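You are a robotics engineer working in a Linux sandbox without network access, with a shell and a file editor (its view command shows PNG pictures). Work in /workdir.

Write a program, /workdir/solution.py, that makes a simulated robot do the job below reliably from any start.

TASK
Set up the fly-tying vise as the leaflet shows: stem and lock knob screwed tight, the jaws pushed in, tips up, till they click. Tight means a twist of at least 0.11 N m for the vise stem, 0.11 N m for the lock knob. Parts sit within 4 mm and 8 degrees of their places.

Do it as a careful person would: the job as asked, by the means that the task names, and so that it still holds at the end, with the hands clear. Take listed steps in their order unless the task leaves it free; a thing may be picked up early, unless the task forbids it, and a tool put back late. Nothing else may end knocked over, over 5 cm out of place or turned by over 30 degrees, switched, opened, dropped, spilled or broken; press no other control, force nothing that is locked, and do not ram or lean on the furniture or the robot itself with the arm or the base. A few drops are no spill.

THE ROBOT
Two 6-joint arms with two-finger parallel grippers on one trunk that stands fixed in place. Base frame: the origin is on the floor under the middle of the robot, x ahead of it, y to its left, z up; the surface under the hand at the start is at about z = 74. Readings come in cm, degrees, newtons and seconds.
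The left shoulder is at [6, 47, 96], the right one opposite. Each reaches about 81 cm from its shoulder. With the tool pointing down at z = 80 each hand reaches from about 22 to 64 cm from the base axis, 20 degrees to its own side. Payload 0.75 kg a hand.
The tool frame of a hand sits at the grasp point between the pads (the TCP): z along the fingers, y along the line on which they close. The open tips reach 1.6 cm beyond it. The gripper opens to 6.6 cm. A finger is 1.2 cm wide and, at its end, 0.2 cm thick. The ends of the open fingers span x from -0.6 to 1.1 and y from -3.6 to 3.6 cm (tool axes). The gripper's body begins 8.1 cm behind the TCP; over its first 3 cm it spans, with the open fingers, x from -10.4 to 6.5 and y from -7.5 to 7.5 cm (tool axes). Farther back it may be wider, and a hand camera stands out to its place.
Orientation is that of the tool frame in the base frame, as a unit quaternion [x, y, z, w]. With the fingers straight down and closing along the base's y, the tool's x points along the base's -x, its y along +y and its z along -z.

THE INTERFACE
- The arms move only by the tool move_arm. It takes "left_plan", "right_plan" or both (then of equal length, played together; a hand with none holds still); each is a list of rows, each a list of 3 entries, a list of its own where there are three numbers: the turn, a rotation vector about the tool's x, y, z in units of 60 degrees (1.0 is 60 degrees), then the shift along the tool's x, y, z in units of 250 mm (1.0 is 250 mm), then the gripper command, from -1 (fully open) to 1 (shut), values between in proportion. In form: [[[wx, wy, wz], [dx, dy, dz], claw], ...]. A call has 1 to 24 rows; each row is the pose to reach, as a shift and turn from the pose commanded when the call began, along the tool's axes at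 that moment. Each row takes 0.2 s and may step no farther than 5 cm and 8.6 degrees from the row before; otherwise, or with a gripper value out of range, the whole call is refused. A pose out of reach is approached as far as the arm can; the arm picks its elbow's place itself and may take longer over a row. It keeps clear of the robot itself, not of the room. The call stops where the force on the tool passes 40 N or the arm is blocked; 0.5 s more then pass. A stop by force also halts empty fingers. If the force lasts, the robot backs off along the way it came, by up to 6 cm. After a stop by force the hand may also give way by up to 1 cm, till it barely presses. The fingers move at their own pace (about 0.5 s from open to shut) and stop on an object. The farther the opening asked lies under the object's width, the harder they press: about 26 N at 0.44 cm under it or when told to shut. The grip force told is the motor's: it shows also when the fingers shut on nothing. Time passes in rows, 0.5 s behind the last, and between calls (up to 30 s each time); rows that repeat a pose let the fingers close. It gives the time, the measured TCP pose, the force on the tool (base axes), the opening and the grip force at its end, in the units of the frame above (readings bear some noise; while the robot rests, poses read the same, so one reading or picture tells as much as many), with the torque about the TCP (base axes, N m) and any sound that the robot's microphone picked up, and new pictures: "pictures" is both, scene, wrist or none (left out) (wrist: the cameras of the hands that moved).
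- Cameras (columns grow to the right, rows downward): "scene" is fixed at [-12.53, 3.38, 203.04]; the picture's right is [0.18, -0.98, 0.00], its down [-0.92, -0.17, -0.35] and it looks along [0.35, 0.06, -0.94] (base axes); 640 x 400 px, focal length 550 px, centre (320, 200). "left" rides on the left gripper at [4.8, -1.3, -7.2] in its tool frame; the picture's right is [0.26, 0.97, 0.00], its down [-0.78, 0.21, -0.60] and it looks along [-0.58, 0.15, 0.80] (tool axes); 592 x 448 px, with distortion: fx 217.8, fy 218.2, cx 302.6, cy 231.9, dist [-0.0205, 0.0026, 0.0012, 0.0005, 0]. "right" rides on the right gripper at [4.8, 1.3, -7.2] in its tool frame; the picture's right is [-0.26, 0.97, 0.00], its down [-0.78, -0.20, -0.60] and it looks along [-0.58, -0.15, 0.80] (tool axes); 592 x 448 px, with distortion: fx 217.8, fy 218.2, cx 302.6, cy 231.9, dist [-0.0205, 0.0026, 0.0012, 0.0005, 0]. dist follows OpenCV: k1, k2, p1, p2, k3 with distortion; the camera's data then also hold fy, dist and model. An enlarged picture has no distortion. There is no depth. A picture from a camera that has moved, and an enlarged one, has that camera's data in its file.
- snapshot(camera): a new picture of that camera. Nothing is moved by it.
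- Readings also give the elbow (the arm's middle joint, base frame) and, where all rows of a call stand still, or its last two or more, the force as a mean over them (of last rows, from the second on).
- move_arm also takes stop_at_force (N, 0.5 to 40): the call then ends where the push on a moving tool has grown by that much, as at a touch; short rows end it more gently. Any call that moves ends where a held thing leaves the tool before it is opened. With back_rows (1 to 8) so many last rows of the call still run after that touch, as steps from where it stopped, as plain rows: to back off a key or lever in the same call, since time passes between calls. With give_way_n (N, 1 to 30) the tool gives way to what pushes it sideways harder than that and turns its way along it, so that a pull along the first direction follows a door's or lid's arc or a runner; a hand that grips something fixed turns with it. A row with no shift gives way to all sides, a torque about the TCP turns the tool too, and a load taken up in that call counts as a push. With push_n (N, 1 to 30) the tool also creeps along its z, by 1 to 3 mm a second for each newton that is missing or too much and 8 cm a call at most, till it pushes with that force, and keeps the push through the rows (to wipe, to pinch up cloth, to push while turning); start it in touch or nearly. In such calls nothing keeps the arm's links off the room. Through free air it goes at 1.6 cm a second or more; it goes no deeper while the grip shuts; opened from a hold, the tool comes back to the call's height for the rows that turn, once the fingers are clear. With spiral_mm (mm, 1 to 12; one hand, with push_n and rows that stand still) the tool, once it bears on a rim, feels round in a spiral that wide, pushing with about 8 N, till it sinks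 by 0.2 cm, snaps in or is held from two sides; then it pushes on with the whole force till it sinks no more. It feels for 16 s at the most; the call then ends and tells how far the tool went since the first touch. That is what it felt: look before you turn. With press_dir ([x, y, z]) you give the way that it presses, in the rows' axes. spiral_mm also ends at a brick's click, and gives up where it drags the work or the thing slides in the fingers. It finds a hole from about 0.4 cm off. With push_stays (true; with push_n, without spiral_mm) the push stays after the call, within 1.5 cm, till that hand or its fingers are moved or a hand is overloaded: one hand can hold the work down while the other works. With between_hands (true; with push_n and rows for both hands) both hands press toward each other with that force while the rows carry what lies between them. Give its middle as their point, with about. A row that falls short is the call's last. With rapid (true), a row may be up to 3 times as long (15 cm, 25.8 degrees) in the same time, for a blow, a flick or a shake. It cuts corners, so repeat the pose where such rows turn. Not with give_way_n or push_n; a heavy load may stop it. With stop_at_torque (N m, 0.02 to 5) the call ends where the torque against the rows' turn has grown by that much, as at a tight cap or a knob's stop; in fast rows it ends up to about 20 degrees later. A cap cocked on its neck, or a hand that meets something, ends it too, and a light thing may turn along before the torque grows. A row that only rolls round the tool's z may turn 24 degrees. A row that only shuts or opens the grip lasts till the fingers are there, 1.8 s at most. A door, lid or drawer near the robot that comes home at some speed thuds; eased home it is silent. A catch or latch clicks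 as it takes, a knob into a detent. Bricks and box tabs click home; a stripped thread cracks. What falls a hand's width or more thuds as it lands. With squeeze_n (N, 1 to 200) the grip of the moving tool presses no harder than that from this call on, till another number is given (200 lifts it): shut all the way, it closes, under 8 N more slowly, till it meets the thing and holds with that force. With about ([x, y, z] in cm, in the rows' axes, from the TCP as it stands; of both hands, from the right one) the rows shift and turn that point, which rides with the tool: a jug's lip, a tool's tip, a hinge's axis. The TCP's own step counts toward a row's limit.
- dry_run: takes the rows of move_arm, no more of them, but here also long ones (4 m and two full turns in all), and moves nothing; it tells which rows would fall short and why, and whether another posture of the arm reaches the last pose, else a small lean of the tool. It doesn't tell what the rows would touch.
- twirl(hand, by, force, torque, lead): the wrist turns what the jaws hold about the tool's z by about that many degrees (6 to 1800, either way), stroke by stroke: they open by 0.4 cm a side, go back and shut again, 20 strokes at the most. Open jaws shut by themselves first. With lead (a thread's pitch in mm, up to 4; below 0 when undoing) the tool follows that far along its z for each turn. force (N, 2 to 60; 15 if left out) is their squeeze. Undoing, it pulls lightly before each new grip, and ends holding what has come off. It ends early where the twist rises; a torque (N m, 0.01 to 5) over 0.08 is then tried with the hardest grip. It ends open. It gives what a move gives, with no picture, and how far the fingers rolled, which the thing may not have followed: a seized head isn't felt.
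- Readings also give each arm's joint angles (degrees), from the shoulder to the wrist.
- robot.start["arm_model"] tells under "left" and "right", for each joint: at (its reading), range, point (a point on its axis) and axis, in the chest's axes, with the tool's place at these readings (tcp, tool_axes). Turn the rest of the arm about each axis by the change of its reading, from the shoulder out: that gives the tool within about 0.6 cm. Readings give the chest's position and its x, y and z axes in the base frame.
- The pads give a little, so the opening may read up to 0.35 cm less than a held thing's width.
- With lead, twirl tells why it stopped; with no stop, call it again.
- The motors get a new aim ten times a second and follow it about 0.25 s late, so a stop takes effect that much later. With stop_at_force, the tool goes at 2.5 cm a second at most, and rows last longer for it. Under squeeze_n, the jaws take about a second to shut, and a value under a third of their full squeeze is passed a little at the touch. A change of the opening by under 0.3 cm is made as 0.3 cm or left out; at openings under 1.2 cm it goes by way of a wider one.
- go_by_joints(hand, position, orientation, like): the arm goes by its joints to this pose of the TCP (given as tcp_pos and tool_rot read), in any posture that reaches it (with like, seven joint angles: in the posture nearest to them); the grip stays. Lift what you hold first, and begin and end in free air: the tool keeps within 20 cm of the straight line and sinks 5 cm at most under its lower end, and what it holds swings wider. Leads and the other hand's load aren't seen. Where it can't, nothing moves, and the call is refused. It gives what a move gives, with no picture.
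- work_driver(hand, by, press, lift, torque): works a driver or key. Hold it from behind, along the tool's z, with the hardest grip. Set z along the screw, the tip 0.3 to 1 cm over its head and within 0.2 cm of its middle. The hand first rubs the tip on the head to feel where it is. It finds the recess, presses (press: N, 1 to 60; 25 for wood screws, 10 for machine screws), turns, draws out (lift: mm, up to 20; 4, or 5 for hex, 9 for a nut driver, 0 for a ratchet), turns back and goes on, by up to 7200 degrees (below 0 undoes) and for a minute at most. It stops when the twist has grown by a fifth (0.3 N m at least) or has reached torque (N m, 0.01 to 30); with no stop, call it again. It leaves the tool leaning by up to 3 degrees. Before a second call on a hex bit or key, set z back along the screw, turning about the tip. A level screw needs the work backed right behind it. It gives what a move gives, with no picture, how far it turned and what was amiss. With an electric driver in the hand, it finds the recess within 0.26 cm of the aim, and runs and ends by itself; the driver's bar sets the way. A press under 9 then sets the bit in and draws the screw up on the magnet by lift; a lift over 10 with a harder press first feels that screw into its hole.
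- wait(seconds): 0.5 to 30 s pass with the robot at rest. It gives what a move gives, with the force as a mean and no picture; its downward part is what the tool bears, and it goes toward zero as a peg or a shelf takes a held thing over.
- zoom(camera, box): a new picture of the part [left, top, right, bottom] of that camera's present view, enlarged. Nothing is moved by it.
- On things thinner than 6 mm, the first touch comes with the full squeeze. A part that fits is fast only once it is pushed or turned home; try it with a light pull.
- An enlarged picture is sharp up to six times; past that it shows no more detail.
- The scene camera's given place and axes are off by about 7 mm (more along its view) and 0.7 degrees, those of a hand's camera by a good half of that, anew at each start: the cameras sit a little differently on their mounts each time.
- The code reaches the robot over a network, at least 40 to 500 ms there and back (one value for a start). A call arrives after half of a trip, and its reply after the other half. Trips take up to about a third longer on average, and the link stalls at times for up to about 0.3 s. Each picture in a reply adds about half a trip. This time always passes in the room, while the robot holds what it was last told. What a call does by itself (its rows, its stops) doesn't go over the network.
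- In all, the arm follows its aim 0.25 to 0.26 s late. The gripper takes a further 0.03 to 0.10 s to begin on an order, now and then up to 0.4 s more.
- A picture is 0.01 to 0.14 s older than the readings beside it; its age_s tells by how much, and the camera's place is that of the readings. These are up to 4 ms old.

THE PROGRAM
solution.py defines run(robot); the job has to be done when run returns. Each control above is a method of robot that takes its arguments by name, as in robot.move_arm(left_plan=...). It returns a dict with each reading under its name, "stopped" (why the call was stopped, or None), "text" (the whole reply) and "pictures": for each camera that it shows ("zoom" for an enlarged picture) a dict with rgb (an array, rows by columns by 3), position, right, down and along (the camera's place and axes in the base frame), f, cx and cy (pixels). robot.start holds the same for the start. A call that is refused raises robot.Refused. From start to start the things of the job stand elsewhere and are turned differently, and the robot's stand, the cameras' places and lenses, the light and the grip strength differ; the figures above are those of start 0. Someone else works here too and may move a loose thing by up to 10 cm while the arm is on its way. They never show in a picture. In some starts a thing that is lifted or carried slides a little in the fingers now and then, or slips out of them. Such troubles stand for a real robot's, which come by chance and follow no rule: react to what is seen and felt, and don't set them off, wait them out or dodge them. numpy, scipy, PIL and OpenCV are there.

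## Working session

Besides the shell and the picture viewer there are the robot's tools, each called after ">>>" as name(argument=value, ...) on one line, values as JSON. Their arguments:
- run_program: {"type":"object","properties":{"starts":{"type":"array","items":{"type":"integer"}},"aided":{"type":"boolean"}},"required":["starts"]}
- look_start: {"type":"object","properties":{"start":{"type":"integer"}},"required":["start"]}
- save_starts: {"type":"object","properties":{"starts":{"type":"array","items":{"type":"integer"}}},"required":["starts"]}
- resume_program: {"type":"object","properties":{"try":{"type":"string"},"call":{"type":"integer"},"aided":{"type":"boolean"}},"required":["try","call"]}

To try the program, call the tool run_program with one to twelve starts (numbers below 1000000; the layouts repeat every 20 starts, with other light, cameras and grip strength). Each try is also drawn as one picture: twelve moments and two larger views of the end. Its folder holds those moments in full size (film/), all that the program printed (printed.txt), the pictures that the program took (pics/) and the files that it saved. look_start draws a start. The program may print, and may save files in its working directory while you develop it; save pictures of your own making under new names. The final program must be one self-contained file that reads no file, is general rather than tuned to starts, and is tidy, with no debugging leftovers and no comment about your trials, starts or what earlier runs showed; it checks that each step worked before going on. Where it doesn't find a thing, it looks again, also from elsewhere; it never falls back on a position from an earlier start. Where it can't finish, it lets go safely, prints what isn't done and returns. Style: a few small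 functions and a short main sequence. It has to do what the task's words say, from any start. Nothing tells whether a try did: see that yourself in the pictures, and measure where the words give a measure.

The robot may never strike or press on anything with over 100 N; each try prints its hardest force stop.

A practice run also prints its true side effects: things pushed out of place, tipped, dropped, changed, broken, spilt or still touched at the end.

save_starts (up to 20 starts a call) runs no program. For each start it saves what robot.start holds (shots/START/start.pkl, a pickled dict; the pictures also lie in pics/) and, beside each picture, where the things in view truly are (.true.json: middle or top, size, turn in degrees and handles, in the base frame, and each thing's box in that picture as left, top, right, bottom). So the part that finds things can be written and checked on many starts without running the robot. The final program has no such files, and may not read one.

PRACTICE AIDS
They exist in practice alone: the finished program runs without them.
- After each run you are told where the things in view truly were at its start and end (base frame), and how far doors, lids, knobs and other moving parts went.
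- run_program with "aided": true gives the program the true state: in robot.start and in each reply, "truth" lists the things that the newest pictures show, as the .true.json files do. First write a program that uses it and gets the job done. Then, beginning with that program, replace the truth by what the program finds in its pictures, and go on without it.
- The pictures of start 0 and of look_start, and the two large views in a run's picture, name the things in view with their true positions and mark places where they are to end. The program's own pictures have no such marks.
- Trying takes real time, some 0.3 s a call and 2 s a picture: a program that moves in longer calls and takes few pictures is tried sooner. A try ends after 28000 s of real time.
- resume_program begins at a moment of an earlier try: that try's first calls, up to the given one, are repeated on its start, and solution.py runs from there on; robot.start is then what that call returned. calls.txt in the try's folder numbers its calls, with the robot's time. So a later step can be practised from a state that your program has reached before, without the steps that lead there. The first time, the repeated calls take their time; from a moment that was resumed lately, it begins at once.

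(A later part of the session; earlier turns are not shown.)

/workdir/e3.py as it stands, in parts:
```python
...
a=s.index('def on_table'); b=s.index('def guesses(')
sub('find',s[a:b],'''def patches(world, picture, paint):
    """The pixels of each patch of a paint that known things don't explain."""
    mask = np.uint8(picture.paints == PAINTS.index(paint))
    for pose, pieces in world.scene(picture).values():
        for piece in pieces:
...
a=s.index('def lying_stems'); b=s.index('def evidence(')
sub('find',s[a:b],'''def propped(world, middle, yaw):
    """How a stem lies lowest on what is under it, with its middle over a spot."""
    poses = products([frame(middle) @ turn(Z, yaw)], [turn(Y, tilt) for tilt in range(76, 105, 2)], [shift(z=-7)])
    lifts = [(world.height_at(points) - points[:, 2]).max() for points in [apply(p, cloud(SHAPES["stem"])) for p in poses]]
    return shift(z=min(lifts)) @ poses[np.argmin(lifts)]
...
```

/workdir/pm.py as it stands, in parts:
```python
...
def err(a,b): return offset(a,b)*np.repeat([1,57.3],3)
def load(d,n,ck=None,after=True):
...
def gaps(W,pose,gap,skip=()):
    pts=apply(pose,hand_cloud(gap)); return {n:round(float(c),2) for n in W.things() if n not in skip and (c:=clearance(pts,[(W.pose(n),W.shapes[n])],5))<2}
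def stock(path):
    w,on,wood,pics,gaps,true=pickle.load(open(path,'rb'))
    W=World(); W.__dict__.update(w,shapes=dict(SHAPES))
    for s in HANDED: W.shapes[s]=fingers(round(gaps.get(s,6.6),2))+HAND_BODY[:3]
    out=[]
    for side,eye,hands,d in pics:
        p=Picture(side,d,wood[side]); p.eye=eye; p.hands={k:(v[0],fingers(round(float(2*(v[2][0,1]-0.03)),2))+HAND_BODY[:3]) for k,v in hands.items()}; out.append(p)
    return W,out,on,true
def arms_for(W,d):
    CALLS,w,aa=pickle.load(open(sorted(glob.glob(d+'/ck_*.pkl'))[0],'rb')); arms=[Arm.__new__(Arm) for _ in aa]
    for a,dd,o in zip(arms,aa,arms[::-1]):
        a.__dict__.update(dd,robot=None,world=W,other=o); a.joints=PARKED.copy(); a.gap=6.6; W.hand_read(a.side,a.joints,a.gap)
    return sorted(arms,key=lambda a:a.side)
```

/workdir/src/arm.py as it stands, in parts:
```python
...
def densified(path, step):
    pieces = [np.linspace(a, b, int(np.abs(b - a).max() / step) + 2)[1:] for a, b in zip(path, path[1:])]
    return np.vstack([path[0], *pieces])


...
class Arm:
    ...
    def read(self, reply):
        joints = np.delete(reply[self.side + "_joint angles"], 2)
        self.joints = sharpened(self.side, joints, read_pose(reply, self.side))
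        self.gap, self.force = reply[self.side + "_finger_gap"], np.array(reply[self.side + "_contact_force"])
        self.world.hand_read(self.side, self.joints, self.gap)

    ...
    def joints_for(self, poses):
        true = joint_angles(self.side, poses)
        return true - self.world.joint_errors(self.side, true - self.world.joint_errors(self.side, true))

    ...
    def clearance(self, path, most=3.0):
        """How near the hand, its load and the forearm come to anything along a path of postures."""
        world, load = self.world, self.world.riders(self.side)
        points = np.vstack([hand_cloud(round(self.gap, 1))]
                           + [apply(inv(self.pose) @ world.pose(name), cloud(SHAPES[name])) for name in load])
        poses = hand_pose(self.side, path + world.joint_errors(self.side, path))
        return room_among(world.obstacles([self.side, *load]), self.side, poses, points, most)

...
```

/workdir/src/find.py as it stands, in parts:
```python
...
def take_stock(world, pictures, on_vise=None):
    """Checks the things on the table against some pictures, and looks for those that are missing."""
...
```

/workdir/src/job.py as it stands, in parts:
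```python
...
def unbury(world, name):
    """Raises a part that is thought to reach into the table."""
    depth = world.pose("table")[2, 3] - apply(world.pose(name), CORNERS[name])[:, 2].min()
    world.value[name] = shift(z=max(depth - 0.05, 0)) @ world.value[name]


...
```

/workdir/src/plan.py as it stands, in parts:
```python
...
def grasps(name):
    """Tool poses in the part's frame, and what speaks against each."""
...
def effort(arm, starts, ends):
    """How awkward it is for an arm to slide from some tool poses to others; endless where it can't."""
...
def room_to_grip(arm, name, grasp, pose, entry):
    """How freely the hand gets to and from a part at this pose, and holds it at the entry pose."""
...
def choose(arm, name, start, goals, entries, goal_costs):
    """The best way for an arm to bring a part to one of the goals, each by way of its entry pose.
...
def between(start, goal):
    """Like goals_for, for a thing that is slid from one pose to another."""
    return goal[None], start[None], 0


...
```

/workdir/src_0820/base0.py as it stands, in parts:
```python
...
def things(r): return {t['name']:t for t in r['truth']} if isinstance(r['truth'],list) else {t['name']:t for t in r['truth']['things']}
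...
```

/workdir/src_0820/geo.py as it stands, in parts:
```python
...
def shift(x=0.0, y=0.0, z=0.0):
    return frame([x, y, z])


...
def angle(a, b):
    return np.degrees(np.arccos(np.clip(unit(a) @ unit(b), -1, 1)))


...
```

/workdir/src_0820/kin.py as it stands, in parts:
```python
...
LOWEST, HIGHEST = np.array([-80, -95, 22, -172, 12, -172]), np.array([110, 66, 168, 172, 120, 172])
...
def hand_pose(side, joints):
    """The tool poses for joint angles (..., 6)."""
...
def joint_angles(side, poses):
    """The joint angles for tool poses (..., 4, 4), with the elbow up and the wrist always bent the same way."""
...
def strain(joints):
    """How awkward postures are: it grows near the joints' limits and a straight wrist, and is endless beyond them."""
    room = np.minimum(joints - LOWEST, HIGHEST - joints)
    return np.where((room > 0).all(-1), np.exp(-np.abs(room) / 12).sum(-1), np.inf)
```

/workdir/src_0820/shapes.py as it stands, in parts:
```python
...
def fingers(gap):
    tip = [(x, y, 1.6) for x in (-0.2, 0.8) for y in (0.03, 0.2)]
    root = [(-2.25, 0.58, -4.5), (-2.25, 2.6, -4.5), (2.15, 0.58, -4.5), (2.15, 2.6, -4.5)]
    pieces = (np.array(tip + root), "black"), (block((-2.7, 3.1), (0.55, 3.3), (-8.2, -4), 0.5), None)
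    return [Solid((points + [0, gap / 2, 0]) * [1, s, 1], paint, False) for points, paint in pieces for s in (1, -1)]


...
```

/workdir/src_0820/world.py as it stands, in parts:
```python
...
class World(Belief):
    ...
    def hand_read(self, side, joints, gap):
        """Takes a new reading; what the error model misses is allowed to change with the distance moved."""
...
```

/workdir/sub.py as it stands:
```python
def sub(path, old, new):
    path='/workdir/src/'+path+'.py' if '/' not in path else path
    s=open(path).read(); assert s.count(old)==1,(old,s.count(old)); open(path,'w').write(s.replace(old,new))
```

```bash
cd /workdir; grep -n "TROUBLE\|steady\|route\|aside\|CHECK\|checkpoint\|slide\|peck jaws" runs/047_start203/log.txt | cut -c1-220 | tail -50; cat pm.py; cat t_x3.py; ls runs/047_start203 | head -50
```

```text
217:[319 654s] CHECKPOINT knob_4
247:[405 802s] CHECKPOINT knob_5
248:[405 802s] CHECKPOINT jaws_1
254:[415 819s] CHECKPOINT jaws_2
263:[427 846s] peck jaws [ 2.01  0.32  0.01 -0.32 -0.49 -0.76] sunk -0.01 trim [0. 0. 0.] [2.0, -5.9, -1.6] 
266:[430 851s] peck jaws [ 1.01 -0.01  0.01 -0.86  0.4   0.4 ] sunk 0.99 trim [0. 0. 0.] [-2.2, -0.3, -0.2] 
267:[430 851s] CHECKPOINT jaws_in
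270:[433 856s] slide [ 0.34 -0.02  0.02 -0.14  0.34 -0.56] [ 2.3 -5.  -3. ] 
271:[433 856s] steady right [ 1.   -0.57  5.7 ] tilt 90
272:[434 860s] route right -0.26 [  0. -14.  10.   0.   0.   0.] [13.62 -5.75  0.7   5.79 14.48 -0.61]
273:[435 870s] route right -0.26 [  0. -14.  10.   0.   0.   0.] [0. 0. 0. 0. 0. 0.]
274:[435 870s] TROUBLE there is no free way for the right arm
278:[444 888s] CHECKPOINT jaws_4
283:[452 906s] steady right [ 1.   -0.57  5.7 ] tilt 90
284:[453 908s] route right -0.21 [  0. -14.  10.   0.   0.   0.] [0. 0. 0. 0. 0. 0.]
285:[453 908s] route right -0.21 [  0. -14.  10.   0.   0.   0.] [0. 0. 0. 0. 0. 0.]
286:[453 908s] TROUBLE there is no free way for the right arm
290:[461 927s] CHECKPOINT jaws_6
295:[469 946s] steady right [ 1.   -0.57  5.7 ] tilt 90
296:[470 947s] route right -0.22 [0. 0. 0. 0. 0. 0.] [  1.79   0.93 -16.17  -0.45  15.4    0.58]
297:[470 947s] route right -0.22 [0. 0. 0. 0. 0. 0.] [  1.79   0.93 -16.17  -0.45  15.4    0.58]
298:[470 947s] TROUBLE there is no free way for the right arm
302:[478 968s] CHECKPOINT jaws_8
307:[486 985s] steady right [ 1.   -0.57  5.7 ] tilt 90
308:[487 987s] route right -0.23 [  0. -14.  10.   0.   0.   0.] [0. 0. 0. 0. 0. 0.]
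309:[487 987s] route right -0.23 [  0. -14.  10.   0.   0.   0.] [0. 0. 0. 0. 0. 0.]
310:[487 987s] TROUBLE there is no free way for the right arm
314:[495 1006s] CHECKPOINT jaws_10
319:[503 1025s] steady right [ 1.   -0.57  5.7 ] tilt 90
320:[504 1026s] route right -0.25 [0. 0. 0. 0. 0. 0.] [  1.75   0.57 -15.82  -0.43  15.39   0.56]
321:[504 1026s] route right -0.25 [0. 0. 0. 0. 0. 0.] [  1.75   0.57 -15.82  -0.43  15.39   0.56]
322:[504 1026s] TROUBLE there is no free way for the right arm
326:[512 1044s] CHECKPOINT jaws_12
331:[520 1062s] steady right [ 1.   -0.57  5.7 ] tilt 90
332:[521 1064s] route right -0.19 [  0. -14.  10.   0.   0.   0.] [0. 0. 0. 0. 0. 0.]
333:[521 1064s] route right -0.19 [  0. -14.  10.   0.   0.   0.] [0. 0. 0. 0. 0. 0.]
334:[521 1064s] TROUBLE there is no free way for the right arm
338:[529 1083s] CHECKPOINT jaws_14
343:[537 1101s] steady right [ 1.   -0.57  5.7 ] tilt 90
344:[538 1103s] route right -0.24 [0. 0. 0. 0. 0. 0.] [  1.59   0.61 -15.87  -0.38  15.38   0.46]
345:[538 1103s] route right -0.24 [0. 0. 0. 0. 0. 0.] [  1.59   0.61 -15.87  -0.38  15.38   0.46]
346:[538 1103s] TROUBLE there is no free way for the right arm
350:[546 1121s] CHECKPOINT jaws_16
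357:[557 1142s] slide [ 0.46  0.14 -0.36  0.86 -7.11 -3.03] [ 0.2 -5.4 -4.9] 
358:[557 1142s] steady right [ 0.78 -0.45  5.7 ] tilt 90
359:[558 1145s] route right -0.20 [0. 0. 0. 0. 0. 0.] [0. 0. 0. 0. 0. 0.]
360:[558 1145s] route right -0.20 [0. 0. 0. 0. 0. 0.] [0. 0. 0. 0. 0. 0.]
361:[558 1145s] TROUBLE there is no free way for the right arm
363:[562 1157s] aside jaws [ 32.97  -3.99  75.57  -0.    -0.   -90.01]
366:[569 1186s] TROUBLE the jaws has rolled away
exec(open('/workdir/dev1.py').read())
def log(*a): print(*a)
def truth(*a): return ''
def err(a,b): return offset(a,b)*np.repeat([1,57.3],3)
def load(d,n,ck=None,after=True):
    ck=ck or sorted(glob.glob(d+'/ck_*.pkl'))[0]
    CALLS,w,aa=pickle.load(open(ck,'rb'))
    keep,w2,gaps,side,wood,pic=pickle.load(open(d+'/L%03d.pkl'%n,'rb'))
    W=World(); W.__dict__.update(w2 if after else keep,shapes=dict(SHAPES)); arms=[Arm.__new__(Arm) for _ in aa]
    for a,dd,o in zip(arms,aa,arms[::-1]):
        a.__dict__.update(dd,robot=None,world=W,other=o); a.joints=W.joints[a.side]; a.gap=gaps[a.side]; W.hand_read(a.side,a.joints,a.gap)
    arms.sort(key=lambda a:a.side)
    return W,arms,Picture(side,pic,wood)
def gaps(W,pose,gap,skip=()):
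    pts=apply(pose,hand_cloud(gap)); return {n:round(float(c),2) for n in W.things() if n not in skip and (c:=clearance(pts,[(W.pose(n),W.shapes[n])],5))<2}
def stock(path):
    w,on,wood,pics,gaps,true=pickle.load(open(path,'rb'))
    W=World(); W.__dict__.update(w,shapes=dict(SHAPES))
    for s in HANDED: W.shapes[s]=fingers(round(gaps.get(s,6.6),2))+HAND_BODY[:3]
    out=[]
    for side,eye,hands,d in pics:
        p=Picture(side,d,wood[side]); p.eye=eye; p.hands={k:(v[0],fingers(round(float(2*(v[2][0,1]-0.03)),2))+HAND_BODY[:3]) for k,v in hands.items()}; out.append(p)
    return W,out,on,true
def arms_for(W,d):
    CALLS,w,aa=pickle.load(open(sorted(glob.glob(d+'/ck_*.pkl'))[0],'rb')); arms=[Arm.__new__(Arm) for _ in aa]
    for a,dd,o in zip(arms,aa,arms[::-1]):
        a.__dict__.update(dd,robot=None,world=W,other=o); a.joints=PARKED.copy(); a.gap=6.6; W.hand_read(a.side,a.joints,a.gap)
    return sorted(arms,key=lambda a:a.side)
exec(open('/workdir/pm.py').read())
d='runs/046_start138'
W,arms,p=load(d,374); a=arms[1]
goal=nudge(np.eye(4),np.array([33.11,-9.54,76.23,0,0,0]))@frame(np.zeros(3),Rotation.from_rotvec([68.89,166.31,0],degrees=True).as_matrix())
g=a.joints_for(hand_for(a,'head',shift(z=3)@goal))
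print(a.joints,g,a.clearance(a.joints[None]),a.clearance(g[None]))
def follow(self,path,*k):
    print(path); P=densified(path,2.5); print(np.array([a.clearance(j[None]) for j in P])); self.joints=path[-1]
Arm.follow=follow
a.travel(g)
print(len(hand_cloud(2.4)),len(cloud(SHAPES['cradle'])))
L020.pkl
L020_r_stem.jpg
L024.pkl
L024_l_stem.jpg
L026.pkl
L026_l_stem.jpg
L030.pkl
L030_l_stem.jpg
L032.pkl
L032_l_stem.jpg
L034.pkl
L034_r_stem.jpg
L036.pkl
L036_r_stem.jpg
L037.pkl
L037_l_stem.jpg
L039.pkl
L039_l_stem.jpg
L040.pkl
L040_r_stem.jpg
L042.pkl
L042_l_stem.jpg
L043.pkl
L043_r_stem.jpg
L050.pkl
L050_r_stem.jpg
L055.pkl
L055_l_stem.jpg
L057.pkl
L057_l_stem.jpg
L122.pkl
L122_l_pedestal.jpg
L125.pkl
L125_r_pedestal.jpg
L126.pkl
L126_r_stem.jpg
L130.pkl
L130_l_dish.jpg
L132.pkl
L132_l_dish.jpg
L136.pkl
L136_l_dish.jpg
L139.pkl
L139_l_dish.jpg
L141.pkl
L141_r_dish.jpg
L142.pkl
L142_l_dish.jpg
L144.pkl
L144_l_dish.jpg
```

```bash
cd /workdir; cp -r src src_0915; cat > e1.py <<'EOF'
from sub import sub
sub('arm', '''        retreats = self.joints_for(self.pose @ np.array([shift(z=-back) for back in (4, 8, 13)]))
        starts = [self.joints] + [j for j in retreats if strain(j) < np.inf and np.abs(j - self.joints).max() < 60]
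        lifts = (0, 0), (6, 0), (12, 0), (14, 10), (22, 5), (30, 20), (42, 20), (55, 35)
        for start, (lift, fold) in itertools.product(starts, lifts):
            ups = np.clip([start, goal] + np.array([0, -lift, fold, 0, 0, 0]), LOWEST - 3, HIGHEST + 3)
            path = np.array([self.joints, start, *ups, goal])
''', '''        lifts = (0, 0), (6, 0), (12, 0), (14, 10), (22, 5), (30, 20), (42, 20), (55, 35)
        starts, ends = self.backed_off(self.joints), self.backed_off(goal)
        for start, end, (lift, fold) in [*itertools.product(starts, ends[:1], lifts), *itertools.product(starts[::2], ends[1:], lifts)]:
            ups = np.clip([start, end] + np.array([0, -lift, fold, 0, 0, 0]), LOWEST - 3, HIGHEST + 3)
            path = np.array([self.joints, start, *ups, end, goal])
''')
sub('arm', '''    def route(self, goal):
''', '''    def backed_off(self, joints):
        """A posture, and those in which the hand is drawn back from there along its fingers."""
        pose = hand_pose(self.side, joints)
        backs = joint_angles(self.side, pose @ np.array([shift(z=-back) for back in (4, 8, 13)]))
        return [joints] + [back for back in backs if strain(back) < np.inf and np.abs(back - joints).max() < 60]

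    def route(self, goal):
''')
EOF
PYTHONPATH=/workdir python3 e1.py; python3 build.py dev exp/none.py 2700; cat build.py; ls runs/047_start203/L43*; cat > t_x4.py <<'EOF'
exec(open('/workdir/pm.py').read())
import time
d='runs/047_start203'
W,arms,p=load(d,433); a=arms[1]
pose=W.pose('sleeve'); 
grasp=choose(a,'sleeve',pose,*between(pose,pose))[1]
print(grasp[:3,3]); a.gap=3.4; W.hand_read(a.side,a.joints,a.gap)
g=a.joints_for(pose@grasp@shift(z=-7))
print(a.joints,g,a.clearance(a.joints[None]),a.clearance(g[None]))
print(a.backed_off(g))
t=time.time(); room,path=a.route(g); print(room,path,time.time()-t)
P=densified(path,2.5); print(np.array([a.clearance(j[None]) for j in P]))
print(gaps(W,pose@grasp@shift(z=-7),3.4,['right']))
EOF
export OMP_NUM_THREADS=1 OPENBLAS_NUM_THREADS=1; timeout 120 python3 t_x4.py
```

```text
import sys
# build.py [final | dev MAIN SECONDS]
PARTS='head geo shapes kin pic est world find arm plan job'.split()
import os
src=''.join(open(f'/workdir/src/{p}.py').read().rstrip('\n')+'\n\n\n' for p in PARTS if os.path.exists(f'/workdir/src/{p}.py')).rstrip('\n')+'\n'
if __name__=='__main__':
    if sys.argv[1]=='final': src=''.join(l for l in src.splitlines(True) if not l.rstrip().endswith('#dev'))
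    else:
        src+='\n\n'+open('/workdir/exp/devlib.py').read()+'\n\n'+open(sys.argv[2]).read()+f'''
_run=run
def run(robot):
    import faulthandler,traceback
    faulthandler.dump_traceback_later({int(sys.argv[3])}, exit=True)
    try: _run(Logged(robot))
    except Exception: traceback.print_exc(file=sys.stdout)
    dump(); print("wall",round(time.time()-T0),"cpu",round(time.process_time()))
'''
    open('/workdir/solution.py','w').write(src)
runs/047_start203/L430.pkl
runs/047_start203/L430_r_jaws.jpg
runs/047_start203/L432.pkl
runs/047_start203/L432_l_jaws.jpg
runs/047_start203/L433.pkl
runs/047_start203/L433_r_jaws.jpg
[ 1.   -0.57  5.7 ]
[ 85.76  39.48  74.18 -71.73  67.54 112.04] [  44.38   55.35   81.08  139.66   55.68 -147.12] 3.0 3.0
[array([  44.38,   55.35,   81.08,  139.66,   55.68, -147.12]), array([  41.68,   51.3 ,   91.17,  139.19,   61.41, -150.16]), array([  38.57,   48.01,   99.95,  137.75,   66.69, -152.72]), array([  33.96,   44.77,  109.48,  134.72,   72.78, -155.64])]
3.0 [[  85.76   39.48   74.18  -71.73   67.54  112.04]
 [  85.76   39.48   74.18  -71.73   67.54  112.04]
 [  85.76   17.48   79.18  -71.73   67.54  112.04]
 [  38.57   26.01  104.95  137.75   66.69 -152.72]
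 [  38.57   48.01   99.95  137.75   66.69 -152.72]
 [  44.38   55.35   81.08  139.66   55.68 -147.12]] 9.162184000015259
[3. 3. 3. 3. 3. 3. 3. 3. 3. 3. 3. 3. 3. 3. 3. 3. 3. 3. 3. 3. 3. 3. 3. 3. 3. 3. 3. 3. 3. 3. 3. 3. 3. 3. 3. 3. 3. 3. 3. 3. 3. 3. 3. 3. 3. 3. 3. 3. 3. 3. 3. 3. 3. 3. 3. 3. 3. 3. 3. 3. 3. 3. 3.
 3. 3. 3. 3. 3. 3. 3. 3. 3. 3. 3. 3. 3. 3. 3. 3. 3. 3. 3. 3. 3. 3. 3. 3. 3. 3. 3. 3. 3. 3. 3. 3. 3. 3. 3. 3. 3. 3. 3. 3. 3. 3. 3. 3. 3. 3. 3. 3. 3. 3. 3. 3. 3. 3. 3. 3. 3. 3. 3. 3. 3. 3. 3.
 3. 3. 3. 3. 3. 3. 3. 3.]
{}
```

```bash
cd /workdir; cat src/head.py; grep -n "TROUBLE\|plan jaws\|discover jaws\|aside\|SURPRISE" runs/047_start202/log.txt | cut -c1-260 | tail -30; ls runs/047_start202/S*; cat t_q.py
```

```text
"""Sets up the fly-tying vise with two soft arms, guided by models of the parts fitted to the hand cameras' pictures."""

import collections
import contextlib
import copy
import functools
import itertools

import cv2
import numpy as np
from numpy.linalg import inv, norm
from scipy import ndimage
from scipy.spatial import ConvexHull
from scipy.spatial.transform import Rotation


class Trouble(Exception):
    """A step did not work out."""


class Surprise(Exception):
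    """A part has turned out to lie otherwise than was planned for."""


3:[18 18s] discover jaws board [1.12, -0.14, -0.19, -0.21, -0.14, -0.12] ('table', array([ 36.3 ,  29.94,  73.98,   0.  ,  -0.  , 112.65])) {}
6:[18 18s] discover jaws [-0.68, -0.23, -0.0, 0.73, -0.35, -0.06] ('table', array([ 44.09,  27.47,  76.71,  -1.37,  -2.56, 112.28])) {}
234:[381 659s] plan jaws left 1.21 [3.47 0.   1.08] tilt -12
242:[392 677s] TROUBLE the left arm was stopped: stopped in row 7 (left hand): the held thing left the tool; the commanded pose is now the measured one
243:[401 689s] discover jaws [0.41, -0.21, -0.03, -0.15, -0.06, -0.2, -0.14, -0.11, -0.13] ('table', array([53.  , 13.11, 74.58, 77.54, 50.21, 53.38])) {}
245:[401 689s] TROUBLE there is no way to take the jaws
246:[411 719s] discover jaws [-0.0, 0.38, -0.04, -0.01, -0.2, -0.21, -0.28, -0.32, -0.36] ('table', array([53.1 , 13.23, 74.69, 74.89, 49.64, 53.3 ])) {}
248:[411 719s] TROUBLE there is no way to take the jaws
249:[421 750s] discover jaws [0.26, 0.3, -0.41, -0.4, -0.2, -0.16, -0.28, -0.32, -0.36] ('table', array([53.  , 13.21, 74.94, 75.02, 50.42, 51.64])) {}
251:[421 750s] plan jaws left 4.63 [3.41 1.06 0.23] tilt 90
259:[433 774s] TROUBLE the left arm was stopped: stopped in row 4 (left hand): the held thing left the tool; the commanded pose is now the measured one
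260:[442 786s] discover jaws [0.11, 0.12, 0.13, -0.05, -0.19, -0.18, -0.32, -0.27, -0.3] ('table', array([ 57.34,  11.4 ,  74.86, -65.25, -80.77,  76.89])) {}
262:[442 786s] TROUBLE there is no way to take the jaws
263:[452 817s] discover jaws [0.22, 0.19, 0.2, -0.45, -0.08, -0.51, -0.25, -0.29, -0.34] ('table', array([ 57.33,  11.53,  75.13, -67.45, -81.77,  76.35])) {}
265:[452 817s] TROUBLE there is no way to take the jaws
267:[462 849s] discover jaws [0.23, 0.24, -0.04, 0.18, -0.1, 0.18, -0.28, -0.32, -0.37] ('table', array([ 57.22,  11.42,  75.05, -67.63, -81.97,  75.97])) {}
269:[462 849s] TROUBLE there is no way to take the jaws
270:[472 882s] discover jaws [0.28, 0.28, -0.05, -0.43, 0.23, -0.43, -0.27, -0.3, -0.36] ('table', array([ 57.31,  11.6 ,  74.82, -70.38, -81.75,  76.31])) {}
272:[472 882s] TROUBLE there is no way to take the jaws
273:[482 914s] discover jaws [0.19, 0.24, -0.07, 0.24, -0.44, 0.22, -0.27, -0.31, -0.36] ('table', array([ 57.46,  11.68,  74.67, -69.9 , -81.95,  76.06])) {}
275:[482 914s] TROUBLE there is no way to take the jaws
runs/047_start202/S018.pkl
runs/047_start202/S401.pkl
runs/047_start202/S411.pkl
runs/047_start202/S421.pkl
runs/047_start202/S442.pkl
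runs/047_start202/S452.pkl
runs/047_start202/S462.pkl
runs/047_start202/S472.pkl
runs/047_start202/S482.pkl
# planner coverage for dropped parts: t_q.py part rest_index n ck...
exec(open('/workdir/pm.py').read())
def log(*a): pass
name,ri,n=sys.argv[1],int(sys.argv[2]),int(sys.argv[3]); rng=np.random.default_rng(1)
def show(g): return 'tilt %.0f'%(angle(-g[:3,2],Z)*np.sign(-g[2,0]))
for d in sys.argv[4:]:
    CALLS,w,aa=pickle.load(open(d+'/ck_%s_1.pkl'%name,'rb'))
    for k in range(n):
        W=World(); W.__dict__.update(copy.deepcopy(w),shapes=dict(SHAPES)); arms=arms_for(W,d); t=time.time()
        p0=W.pose(name)[:3,3]
        for _ in range(300):
            rest=turn(Z,rng.uniform(0,360))@RESTS[name][0][ri]; c=p0+np.r_[rng.normal(0,5,2),0]
            pose=frame(c*[1,1,0])@rest; pts=apply(pose,cloud(SHAPES[name])); h=W.height_at(pts)
            pose=shift(z=(h-pts[:,2]).max())@pose
            if np.ptp(h)==0 and clearance(apply(pose,cloud(SHAPES[name])),W.obstacles([name,'table','stem board','jaws board','pedestal']).values())>0.2: break
        W.put(name,pose,doubt(.1,1)); s='%s (%.0f %.0f %.0f)'%(d[5:],*pose[:2,3],heading(rest[:3,0]))
        for step in range(int(os.environ.get("STEPS",3))):
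            p=W.pose(name); r=min([choose(a,name,p,*goals_for(W,name))+(a.side,) for a in arms],key=lambda r:r[0])
            if r[1] is not None: s+=' DIRECT %s %.1f %s'%(r[3][0],r[0],show(r[1])); break
            pl=spare_places(arms,name); r=min([choose(a,name,p,*pl)+(a.side,) for a in arms],key=lambda r:r[0])
            if r[1] is None: s+=' NONE'; break
            g=r[2]; s+=' -> %s %.1f %s z%.0f x%.0f'%(r[3][0],r[0],show(r[1]),angle(g[:3,2],Z),angle(g[:3,0],Z))
            if 'settled' in globals(): g=settled(W,name,g)
            W.put(name,g,doubt(.1,1))
        print(s,'%.0fs'%(time.time()-t),flush=True)
```

```bash
cd /workdir; ls runs/047_start202/film; cat > t_x5.py <<'EOF'
exec(open('/workdir/pm.py').read())
import time
d='runs/047_start202'
W,pics,on,true=stock(d+'/S452.pkl')
def log(*a): pass
take_stock(W,pics,on)
arms=arms_for(W,d)
for n in W.things(): print(n, err(np.eye(4),W.pose(n)).round(1))
unbury(W,'jaws')
pose=W.pose('jaws'); print(pose)
for a in arms:
    options,costs=grasps('jaws')
    c=costs+1.2*effort(a,pose@options@shift(z=-7),pose@options)
    ok=np.where(c<np.inf)[0]; print(a.side,len(ok))
    rooms=[(room_to_grip(a,'jaws',options[k],pose,pose),k) for k in ok]
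    for r,k in sorted(rooms)[::-1][:8]:
        print(round(r,2),options[k][:3,3].round(2),'tilt',round(angle(-(pose@options[k])[:3,2],Z)),gaps(W,pose@options[k],3.6,[a.side,'jaws']))
EOF
export OMP_NUM_THREADS=1 OPENBLAS_NUM_THREADS=1; timeout 200 python3 t_x5.py
```

```text
00_0s.png
01_55s.png
02_82s.png
03_122s.png
04_174s.png
05_219s.png
06_308s.png
07_385s.png
08_531s.png
09_743s.png
10_835s.png
11_934s.png
table [ 0.   0.  74.1 -0.  -0.  -0. ]
pedestal [ 39.1   5.2  74.   -0.   -0.  -10.2]
stem board [ 40.  -15.1  74.1  -0.   -0.  -80.9]
jaws board [ 36.4  30.   74.1  -0.    0.  112.8]
leaflet [57.4  6.5 74.1 -0.  -0.  -4.1]
stem [39.   5.2 75.7 -0.1  0.5 -7.9]
dish [39.1  5.1 78.7  0.   2.5 -6.6]
sleeve [39.1  5.2 80.6  0.4  0.3 93.7]
cradle [ 39.1   5.2  87.1   0.3   2.3 -58.6]
head [39.1  5.2 90.3 -0.   0.2 -5.2]
knob [ 39.1   5.2  92.5   0.    0.  -34.7]
jaws [ 57.3  11.5  75.1 -67.4 -81.8  76.4]
left [ 31.2  42.5 108.5  -1.8 171.6  -3.4]
right [ 32.  -42.9 109.2  -7.4 168.6  -3.6]
[[-0.21  0.09 -0.97 57.33]
 [ 0.98 -0.   -0.21 11.53]
 [-0.02 -1.   -0.09 75.13]
 [ 0.    0.    0.    1.  ]]
left 11
-0.04 [ 4.55 -0.97  0.23] tilt 26 {'table': 0.23, 'leaflet': -0.04}
-0.04 [ 4.19 -1.13  0.23] tilt 26 {'table': 0.14, 'leaflet': -0.04}
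-0.08 [ 3.94 -1.17  0.23] tilt 14 {'table': 0.23, 'leaflet': -0.08}
-0.1 [ 4.71 -0.84  0.23] tilt 36 {'table': 0.21, 'leaflet': -0.1}
-0.1 [ 4.33 -1.08  0.23] tilt 14 {'table': 0.28, 'leaflet': -0.1}
-0.12 [ 4.38 -1.07  0.23] tilt 36 {'table': 0.09, 'leaflet': -0.12}
-0.14 [ 4.82 -0.72  0.23] tilt 44 {'table': 0.21, 'leaflet': -0.14}
-0.15 [ 3.7  -1.15  0.23] tilt 5 {'table': 0.34, 'leaflet': -0.15}
right 0
```

```bash
cd /workdir; grep -n "turn \|straddle\|idle\|hand yaw\|tight\|CHECKPOINT stem\|peck stem" runs/047_start200/log.txt | cut -c1-200 | head -50; cat exp/devlib.py; ls exp
```

```text
12:[18 18s] CHECKPOINT stem_1
21:[31 59s] CHECKPOINT stem_2
32:[44 79s] peck stem [-0.19 -0.25  0.49 -0.14  0.3   0.24] sunk 0.01 trim [0. 0. 0.] [0.2, 0.6, 8.6] 
35:[47 83s] peck stem [-0.16 -0.24  0.49  1.49  1.75  0.03] sunk 0.01 trim [0. 0. 0.] [-4.3, 2.3, 12.7] 
41:[53 91s] peck stem [ 0.25  0.05  0.49 -0.49 -0.64  0.66] sunk 0.01 trim [0.06 0.08 0.  ] [-0.5, 0.1, 5.5] 
44:[56 95s] peck stem [ 0.26  0.04  0.49 -0.46 -0.83 -0.19] sunk 0.01 trim [0.06 0.08 0.  ] [-0.9, 0.7, 8.0] 
50:[62 103s] peck stem [-0.01 -0.01  0.   -0.16  0.1   0.17] sunk 0.50 trim [-0.03  0.07  0.  ] [0.4, -2.2, 1.7] 
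51:[62 103s] CHECKPOINT stem_in
52:[65 108s] CHECKPOINT stem_3
56:[81 138s] straddle [-0.04  0.04  0.02  0.05  0.35 -0.14] [ 0.04 -0.   -0.12 -0.08 -0.12 -2.21] 
57:[86 142s] idle 0.04
58:[89 145s] turn 45 twist 0.04 lag -1.2 gap 0.72 z 92.89 [45.11 15.97 92.96] [0.04] {} {}
59:[95 154s] turn 302 twist 0.05 lag -0.7 gap 0.75 z 92.63 [45.13 15.99 92.96] [0.01] {} {}
60:[102 167s] turn 571 twist 0.09 lag -0.8 gap 0.75 z 92.97 [45.13 15.95 92.96] [0.1] {} {}
61:[108 178s] turn 841 twist 0.03 lag -0.5 gap 0.75 z 92.89 [45.11 15.99 92.96] [-0.07] {} {}
62:[114 188s] turn 1111 twist 0.06 lag -0.7 gap 0.75 z 92.83 [45.12 16.09 92.96] [0.04] {} {}
63:[120 199s] turn 1370 twist 0.08 lag -0.9 gap 0.75 z 92.67 [45.11 16.2  92.96] [-0.01] {} {}
64:[127 209s] turn 1372 twist 0.09 lag -0.3 gap 0.72 z 92.98 [45.11 16.2  92.96] [0.1] {} {}
65:[128 209s] turn 1375 twist 0.05 lag -0.4 gap 0.72 z 92.97 [45.1  16.21 92.96] [0.11] {} {}
66:[129 210s] turn 1378 twist 0.03 lag -0.2 gap 0.72 z 92.98 [45.1  16.21 92.96] [0.1] {} {}
67:[130 211s] turn 1392 twist 0.02 lag -0.5 gap 0.72 z 92.97 [45.08 16.22 92.96] [0.1] {} {}
68:[131 212s] turn 1406 twist 0.02 lag -0.4 gap 0.72 z 92.96 [45.07 16.23 92.96] [0.1] {} {}
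69:[132 213s] turn 1420 twist 0.02 lag -0.4 gap 0.72 z 92.96 [45.06 16.25 92.96] [0.09] {} {}
70:[133 214s] turn 1434 twist 0.06 lag -0.4 gap 0.72 z 92.95 [45.05 16.28 92.96] [0.09] {} {}
71:[134 214s] turn 1448 twist 0.13 lag -0.9 gap 0.72 z 92.96 [45.05 16.31 92.96] [0.08] {} {}
72:[135 215s] turn 1452 twist 0.21 lag -0.9 gap 0.72 z 92.96 [45.05 16.32 92.96] [0.07] {} {}
73:[136 216s] turn 1456 twist 0.22 lag -0.7 gap 0.72 z 92.95 [45.05 16.32 92.96] [0.07] {} {}
74:[137 217s] hand yaw -12.5
78:[144 226s] tight stem False {'stem'} [ -0.02  -0.     1.8   -0.02   0.01 -13.09] 
79:[144 226s] CHECKPOINT stem_4
240:[346 574s] straddle [ 0.02  0.04  0.08 -0.2   0.   -0.22] [ 0.05  0.03 -0.01 -0.19  0.66 -0.34] 
241:[351 578s] idle 0.01
242:[357 587s] turn 289 twist 0.06 lag -0.7 gap 2.28 z 94.93 [45.31 16.52 94.86] [0.08] {} {}
243:[363 598s] turn 558 twist 0.06 lag -0.6 gap 2.28 z 94.97 [45.27 16.53 94.86] [0.1] {} {}
244:[369 609s] turn 828 twist 0.04 lag -0.8 gap 2.28 z 95.02 [45.29 16.61 94.86] [0.1] {} {}
245:[375 620s] turn 1097 twist 0.02 lag -0.9 gap 2.28 z 95.06 [45.3  16.62 94.86] [-0.03] {} {}
246:[381 631s] turn 1367 twist 0.02 lag -0.8 gap 2.28 z 94.94 [45.31 16.62 94.86] [0.06] {} {}
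247:[387 642s] turn 1637 twist 0.00 lag -0.8 gap 2.28 z 94.95 [45.3  16.61 94.86] [0.] {} {}
248:[393 653s] turn 1907 twist 0.04 lag -0.9 gap 2.28 z 94.94 [45.31 16.71 94.86] [0.18] {} {}
249:[399 663s] turn 2090 twist 0.05 lag -1.0 gap 2.28 z 95.04 [45.33 16.7  94.86] [0.04] {} {}
250:[405 670s] turn 2092 twist 0.10 lag -0.7 gap 2.25 z 95.04 [45.29 16.72 94.86] [0.07] {} {}
251:[406 671s] turn 2095 twist 0.06 lag -0.8 gap 2.25 z 95.04 [45.32 16.7  94.86] [0.07] {} {}
252:[407 672s] turn 2098 twist 0.03 lag -0.6 gap 2.25 z 95.04 [45.29 16.72 94.86] [0.07] {} {}
253:[408 673s] turn 2112 twist 0.04 lag -0.7 gap 2.25 z 95.05 [45.27 16.74 94.86] [0.05] {} {}
254:[409 673s] turn 2126 twist 0.02 lag -0.9 gap 2.25 z 95.04 [45.29 16.71 94.86] [0.07] {} {}
255:[410 674s] turn 2140 twist 0.13 lag -0.4 gap 2.25 z 95.04 [45.29 16.72 94.86] [0.07] {} {}
256:[411 675s] turn 2144 twist 0.01 lag -0.7 gap 2.25 z 95.05 [45.29 16.73 94.86] [0.06] {} {}
257:[412 676s] turn 2158 twist 0.05 lag -0.5 gap 2.25 z 95.04 [45.29 16.73 94.86] [0.06] {} {}
258:[413 677s] turn 2172 twist 0.05 lag -0.4 gap 2.25 z 95.04 [45.29 16.74 94.86] [0.04] {} {}
259:[414 678s] turn 2186 twist 0.04 lag -0.9 gap 2.22 z 95.04 [45.29 16.74 94.86] [0.04] {} {}
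import pickle, time, sys, os
np.set_printoptions(precision=2, suppress=True, linewidth=200)
T0=time.time(); CALLS=[0]; LAST={}
def log(*a): 
    with open('log.txt','a') as f: print('[%d %.0fs]'%(CALLS[0],LAST.get('time_s',0)),*a,file=f)
class Logged:
    def __init__(self,robot): self._r=robot; self.start=robot.start; self.Refused=robot.Refused; LAST.update(robot.start)
    def __getattr__(self,name):
        def call(**k):
            CALLS[0]+=1
            r=getattr(self._r,name)(**k); LAST.update(r); TRUE.update(truth(*NAMES.values()))
            if name not in('zoom',):
                known=('time_s','left_','right_','chest')
                extra=[l for l in r['text'].split('\n') if not l.startswith(known) and 'joints allow' not in l and 'stops so far' not in l and not l.startswith('truth')]
                if r.get('stopped'): log('   stop at',{h:r[h+'_joint angles'] for h in HANDED},{h:r[h+'_contact_force'] for h in HANDED})
                if r.get('stopped') or extra: log('   !',name,r.get('stopped'),extra)
            return r
        return call
NAMES={'vise pedestal':'pedestal','vise stem board':'stem board','vise jaws board':'jaws board','leaflet':'leaflet','clippings dish':'dish','spacer sleeve':'sleeve','bobbin cradle':'cradle','rotary head':'head','vise stem':'stem','lock knob':'knob','vise jaws':'jaws'}
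def truth(*names):
    T=LAST.get('truth') or []
    if isinstance(T,dict): T=T.get('things',[])
    return {NAMES.get(t['name']):(t['centre'],t.get('yaw'),t.get('tilt')) for t in T if NAMES.get(t['name']) in names}
def draw(W,pic,k=1.5):
    im=cv2.resize(pic.rgb,None,fx=k,fy=k,interpolation=cv2.INTER_CUBIC)
    for n in W.things():
        if any(s.paint for s in W.shapes[n]):
            for u in W.outline(pic,n).pixels: cv2.circle(im,tuple(int(x) for x in np.round((u+0.5)*k-0.5)),1,(255,0,0),-1)
    return im
_look,_picture,_fit=Arm.look,Arm.picture,World.fit; FITS={}; PIC=[None]
def picture(self,points):
    PIC[0]=_picture(self,points); return PIC[0]
def fit(self,picture,name,worst=0.45):
    r=_fit(self,picture,name,worst)
    if r is not None: FITS[name]=FITS.get(name,'')+' %.2f'%r
    return r
def state(W): return dict(W.__dict__,shapes=None)
def look(self,*spots,**k):
    if not spots: return _look(self,**k)
    name,*spots=spots
    FITS.clear(); W=self.world; before=inv(self.pose)@W.pose(name); keep=copy.deepcopy(state(W)); r=_look(self,name,*spots,**k); p=PIC[0]
    log('look',self.side,name,' |'.join(k+v for k,v in FITS.items()),'moved',offset(before,inv(self.pose)@W.pose(name))*np.repeat([1,57.3],3))
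    cv2.imwrite('L%03d_%s_%s.jpg'%(CALLS[0],self.side[0],name),draw(W,p)[...,::-1])
    pickle.dump((keep,state(W),{a.side:a.gap for a in (self,self.other)},self.side,self.wood,dict(rgb=p.rgb,f=p.f,cx=p.centre[0]+.5,cy=p.centre[1]+.5)),open('L%03d.pkl'%CALLS[0],'wb'))
    return r
Arm.look,Arm.picture,World.fit=look,picture,fit
def checkpoint(arms,tag):
    log('CHECKPOINT',tag)
    pickle.dump((CALLS[0],state(arms[0].world),[{k:v for k,v in a.__dict__.items() if k not in('robot','world','other','latest')} for a in arms]),open('ck_%s.pkl'%tag,'wb'))
def restore(robot,path):
    CALLS[0],w,aa=pickle.load(open(path,'rb')); W=World(); W.__dict__.update(w,shapes=dict(SHAPES)); arms=[Arm.__new__(Arm) for _ in aa]
    for a,d,o in zip(arms,aa,arms[::-1]): a.__dict__.update(d,robot=robot,world=W,other=o); W.hand_read(a.side,a.joints,a.gap)
    return arms
def setup(robot):
    W=World(); arms=[Arm(robot,W,s) for s in HANDED]; arms[0].other,arms[1].other=arms[::-1]
    return arms
def err(a,b): return offset(a,b)*np.repeat([1,57.3],3)
def rel(W,n,p='pedestal'): return err(np.eye(4),inv(W.pose(p))@W.pose(n))

TRUE={}
def true_rel(*names):
    """truth of parts in the true pedestal frame (centre, yaw, tilt)"""
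    if 'pedestal' not in TRUE: return ''
    c,yaw,_=TRUE['pedestal']; P=frame([c[0],c[1],74])@turn(Z,yaw+PYAW)@shift(-4); out=' TRUE ped (%.1f %.1f %.1f; %s)'%(*c,yaw)
    for n in names:
        if n in TRUE and n!='pedestal': out+=' %s %s yaw %s tilt %s'%(n,apply(inv(P),TRUE[n][0]),None if TRUE[n][1] is None else round(wrap(TRUE[n][1]-yaw-PYAW)),TRUE[n][2])
    return out
PYAW=180
REC=[]; _play=Arm.play
def play(self,commands,*a,**k):
    r=_play(self,commands,*a,**k)
    if not r['stopped']: REC.append((self.side,self.aim.copy(),self.joints.copy(),r[self.side+'_contact_force'],r[self.side+'_wrist_torque']))
    return r
Arm.play=play
def dump(): pickle.dump(REC,open('rec.pkl','wb'))
_take_stock=take_stock
def take_stock(world,pictures,on_vise=None):
    pickle.dump((state(world),on_vise,WOOD,[(p.side,p.eye,{k:(v[0],len(v[1]),v[1][0].points) for k,v in p.hands.items()},dict(rgb=p.rgb,f=p.f,cx=p.centre[0]+.5,cy=p.centre[1]+.5)) for p in pictures],GAPS,dict(TRUE)),open('S%03d.pkl'%CALLS[0],'wb'))
    _take_stock(world,pictures,on_vise)
WOOD={}; GAPS={}; _pic2=Arm.picture
def picture2(self,points):
    r=_pic2(self,points); WOOD[self.side]=self.wood; GAPS[self.side]=self.gap; return r
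Arm.picture=picture2
all1.py
cal1.py
devlib.py
drop.py
fine.py
fine2.py
fric.py
jaws1.py
none.py
reseat.py
stem1.py
stem2.py
stem3.py
stem4.py
stiff.py
survey.py
survey1.py
survey2.py
t1.py
tw1.py
tw2.py
tw3.py
tw4.py
tw5.py
```

```bash
cd /workdir; cat > t_s.py <<'EOF'
import glob,re,pickle
import numpy as np
for d in sorted(glob.glob('runs/04[3-7]_start*')):
    try: L=open(d+'/log.txt').read().split('\n')
    except: continue
    i=[k for k,l in enumerate(L) if '] straddle' in l]
    j=[k for k,l in enumerate(L) if 'hand yaw' in l]
    if not i or not j: continue
    S=L[i[0]:j[0]+1]
    idle=[l for l in S if 'idle' in l][0]; t=[l for l in S if '] turn ' in l]
    n0=int(re.match(r'\[(\d+)',idle)[1]); n1=int(re.match(r'\[(\d+)',t[0])[1])
    yaw=re.findall(r'\[([^\]]*)\]',S[0])[2].split()[-1]
    tw=''
    try:
        C=open(d+'/calls.txt').read().split('\n')
    except: C=[]
    print(d[5:],'rephase' if n1-n0>3 else '-------',idle.split('] ')[1],'straddle',yaw,'first',t[0].split()[3],'total',t[-1].split()[3],'tw',t[-1].split()[5],S[-1].split('] ')[1])
EOF
python3 t_s.py; sed -n 84,92p runs/047_start200/calls.txt | cut -c1-200
```

```text
043_start57 ------- idle 0.02 straddle 0.51 first 45 total 1442 tw 0.25 hand yaw 0.6
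043_start65 ------- idle 0.00 straddle -2.9 first 45 total 1434 tw 0.20 hand yaw 4.3
044_start104 ------- idle 0.04 straddle 3.87 first 45 total 1448 tw 0.24 hand yaw -0.1
044_start105 ------- idle 0.03 straddle -0.54 first 45 total 1438 tw 0.27 hand yaw 2.3
044_start107 ------- idle 0.02 straddle 0. first 45 total 1442 tw 0.18 hand yaw -0.1
044_start108 ------- idle 0.03 straddle 0.71 first 45 total 1444 tw 0.25 hand yaw 2.0
044_start111 ------- idle 0.02 straddle 0.66 first 45 total 1442 tw 0.25 hand yaw 2.8
044_start113 ------- idle 0.01 straddle 8.27 first 45 total 1442 tw 0.22 hand yaw 8.9
044_start114 ------- idle 0.02 straddle 0.57 first 45 total 1448 tw 0.23 hand yaw -3.9
044_start115 rephase idle -0.02 straddle 2.62 first 45 total 1446 tw 0.24 hand yaw 5.2
044_start116 ------- idle 0.03 straddle 0.63 first 45 total 1442 tw 0.21 hand yaw -1.1
044_start117 ------- idle 0.03 straddle -2.27 first 45 total 1442 tw 0.23 hand yaw -2.0
044_start118 rephase idle 0.01 straddle -0.17 first 45 total 1448 tw 0.20 hand yaw 4.0
044_start119 ------- idle 0.03 straddle 0.34 first 45 total 1438 tw 0.20 hand yaw 2.0
046_start120 ------- idle 0.04 straddle -1.39 first 45 total 1442 tw 0.23 hand yaw 2.6
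046_start121 ------- idle 0.02 straddle 3.72 first 45 total 1442 tw 0.24 hand yaw 6.7
046_start122 ------- idle 0.02 straddle 0.17 first 45 total 1442 tw 0.25 hand yaw 2.3
046_start123 ------- idle 0.04 straddle 1.66 first 45 total 1454 tw 0.22 hand yaw -5.3
046_start124 ------- idle 0.03 straddle 0.56 first 45 total 1452 tw 0.24 hand yaw -7.0
046_start126 ------- idle 0.04 straddle -0.31 first 45 total 1440 tw 0.24 hand yaw 4.4
046_start128 ------- idle 0.01 straddle -1.67 first 45 total 1440 tw 0.24 hand yaw 4.8
046_start129 ------- idle 0.03 straddle 0.54 first 45 total 1450 tw 0.25 hand yaw -3.6
046_start130 ------- idle 0.03 straddle 1.2 first 45 total 1443 tw 0.22 hand yaw 2.7
046_start132 ------- idle 0.05 straddle -2.9 first 45 total 1442 tw 0.27 hand yaw -1.4
046_start138 ------- idle 0.03 straddle -3.53 first 45 total 1438 tw 0.23 hand yaw 3.4
047_start200 ------- idle 0.04 straddle -2.21 first 45 total 1456 tw 0.22 hand yaw -12.5
047_start201 ------- idle 0.03 straddle 0.54 first 45 total 1442 tw 0.25 hand yaw 6.7
047_start202 ------- idle 0.04 straddle 1.06 first 45 total 1442 tw 0.21 hand yaw 5.4
047_start203 ------- idle 0.04 straddle -1.15 first 45 total 1442 tw 0.24 hand yaw 2.2
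047_start204 ------- idle 0.02 straddle 3.14 first 45 total 1442 tw 0.24 hand yaw 7.5
047_start206 ------- idle 0.02 straddle 2.97 first 45 total 1445 tw 0.24 hand yaw 5.6
047_start207 ------- idle 0.04 straddle -2.39 first 45 total 1443 tw 0.25 hand yaw 2.9
047_start208 ------- idle 0.03 straddle 0.43 first 45 total 1440 tw 0.25 hand yaw 5.8
047_start209 ------- idle 0.02 straddle -1.42 first 45 total 1438 tw 0.23 hand yaw 5.1
047_start210 ------- idle 0.03 straddle 0.4 first 45 total 1437 tw 0.24 hand yaw 7.4
047_start211 ------- idle 0.02 straddle -0.35 first 45 total 1440 tw 0.25 hand yaw 3.8
84 140.4 s move_arm
85 141.3 s move_arm
86 142.1 s move_arm
87 143.1 s move_arm
88 144.0 s move_arm
89 145.0 s move_arm
90 146.0 s move_arm
91 146.8 s move_arm
92 148.3 s move_arm
```

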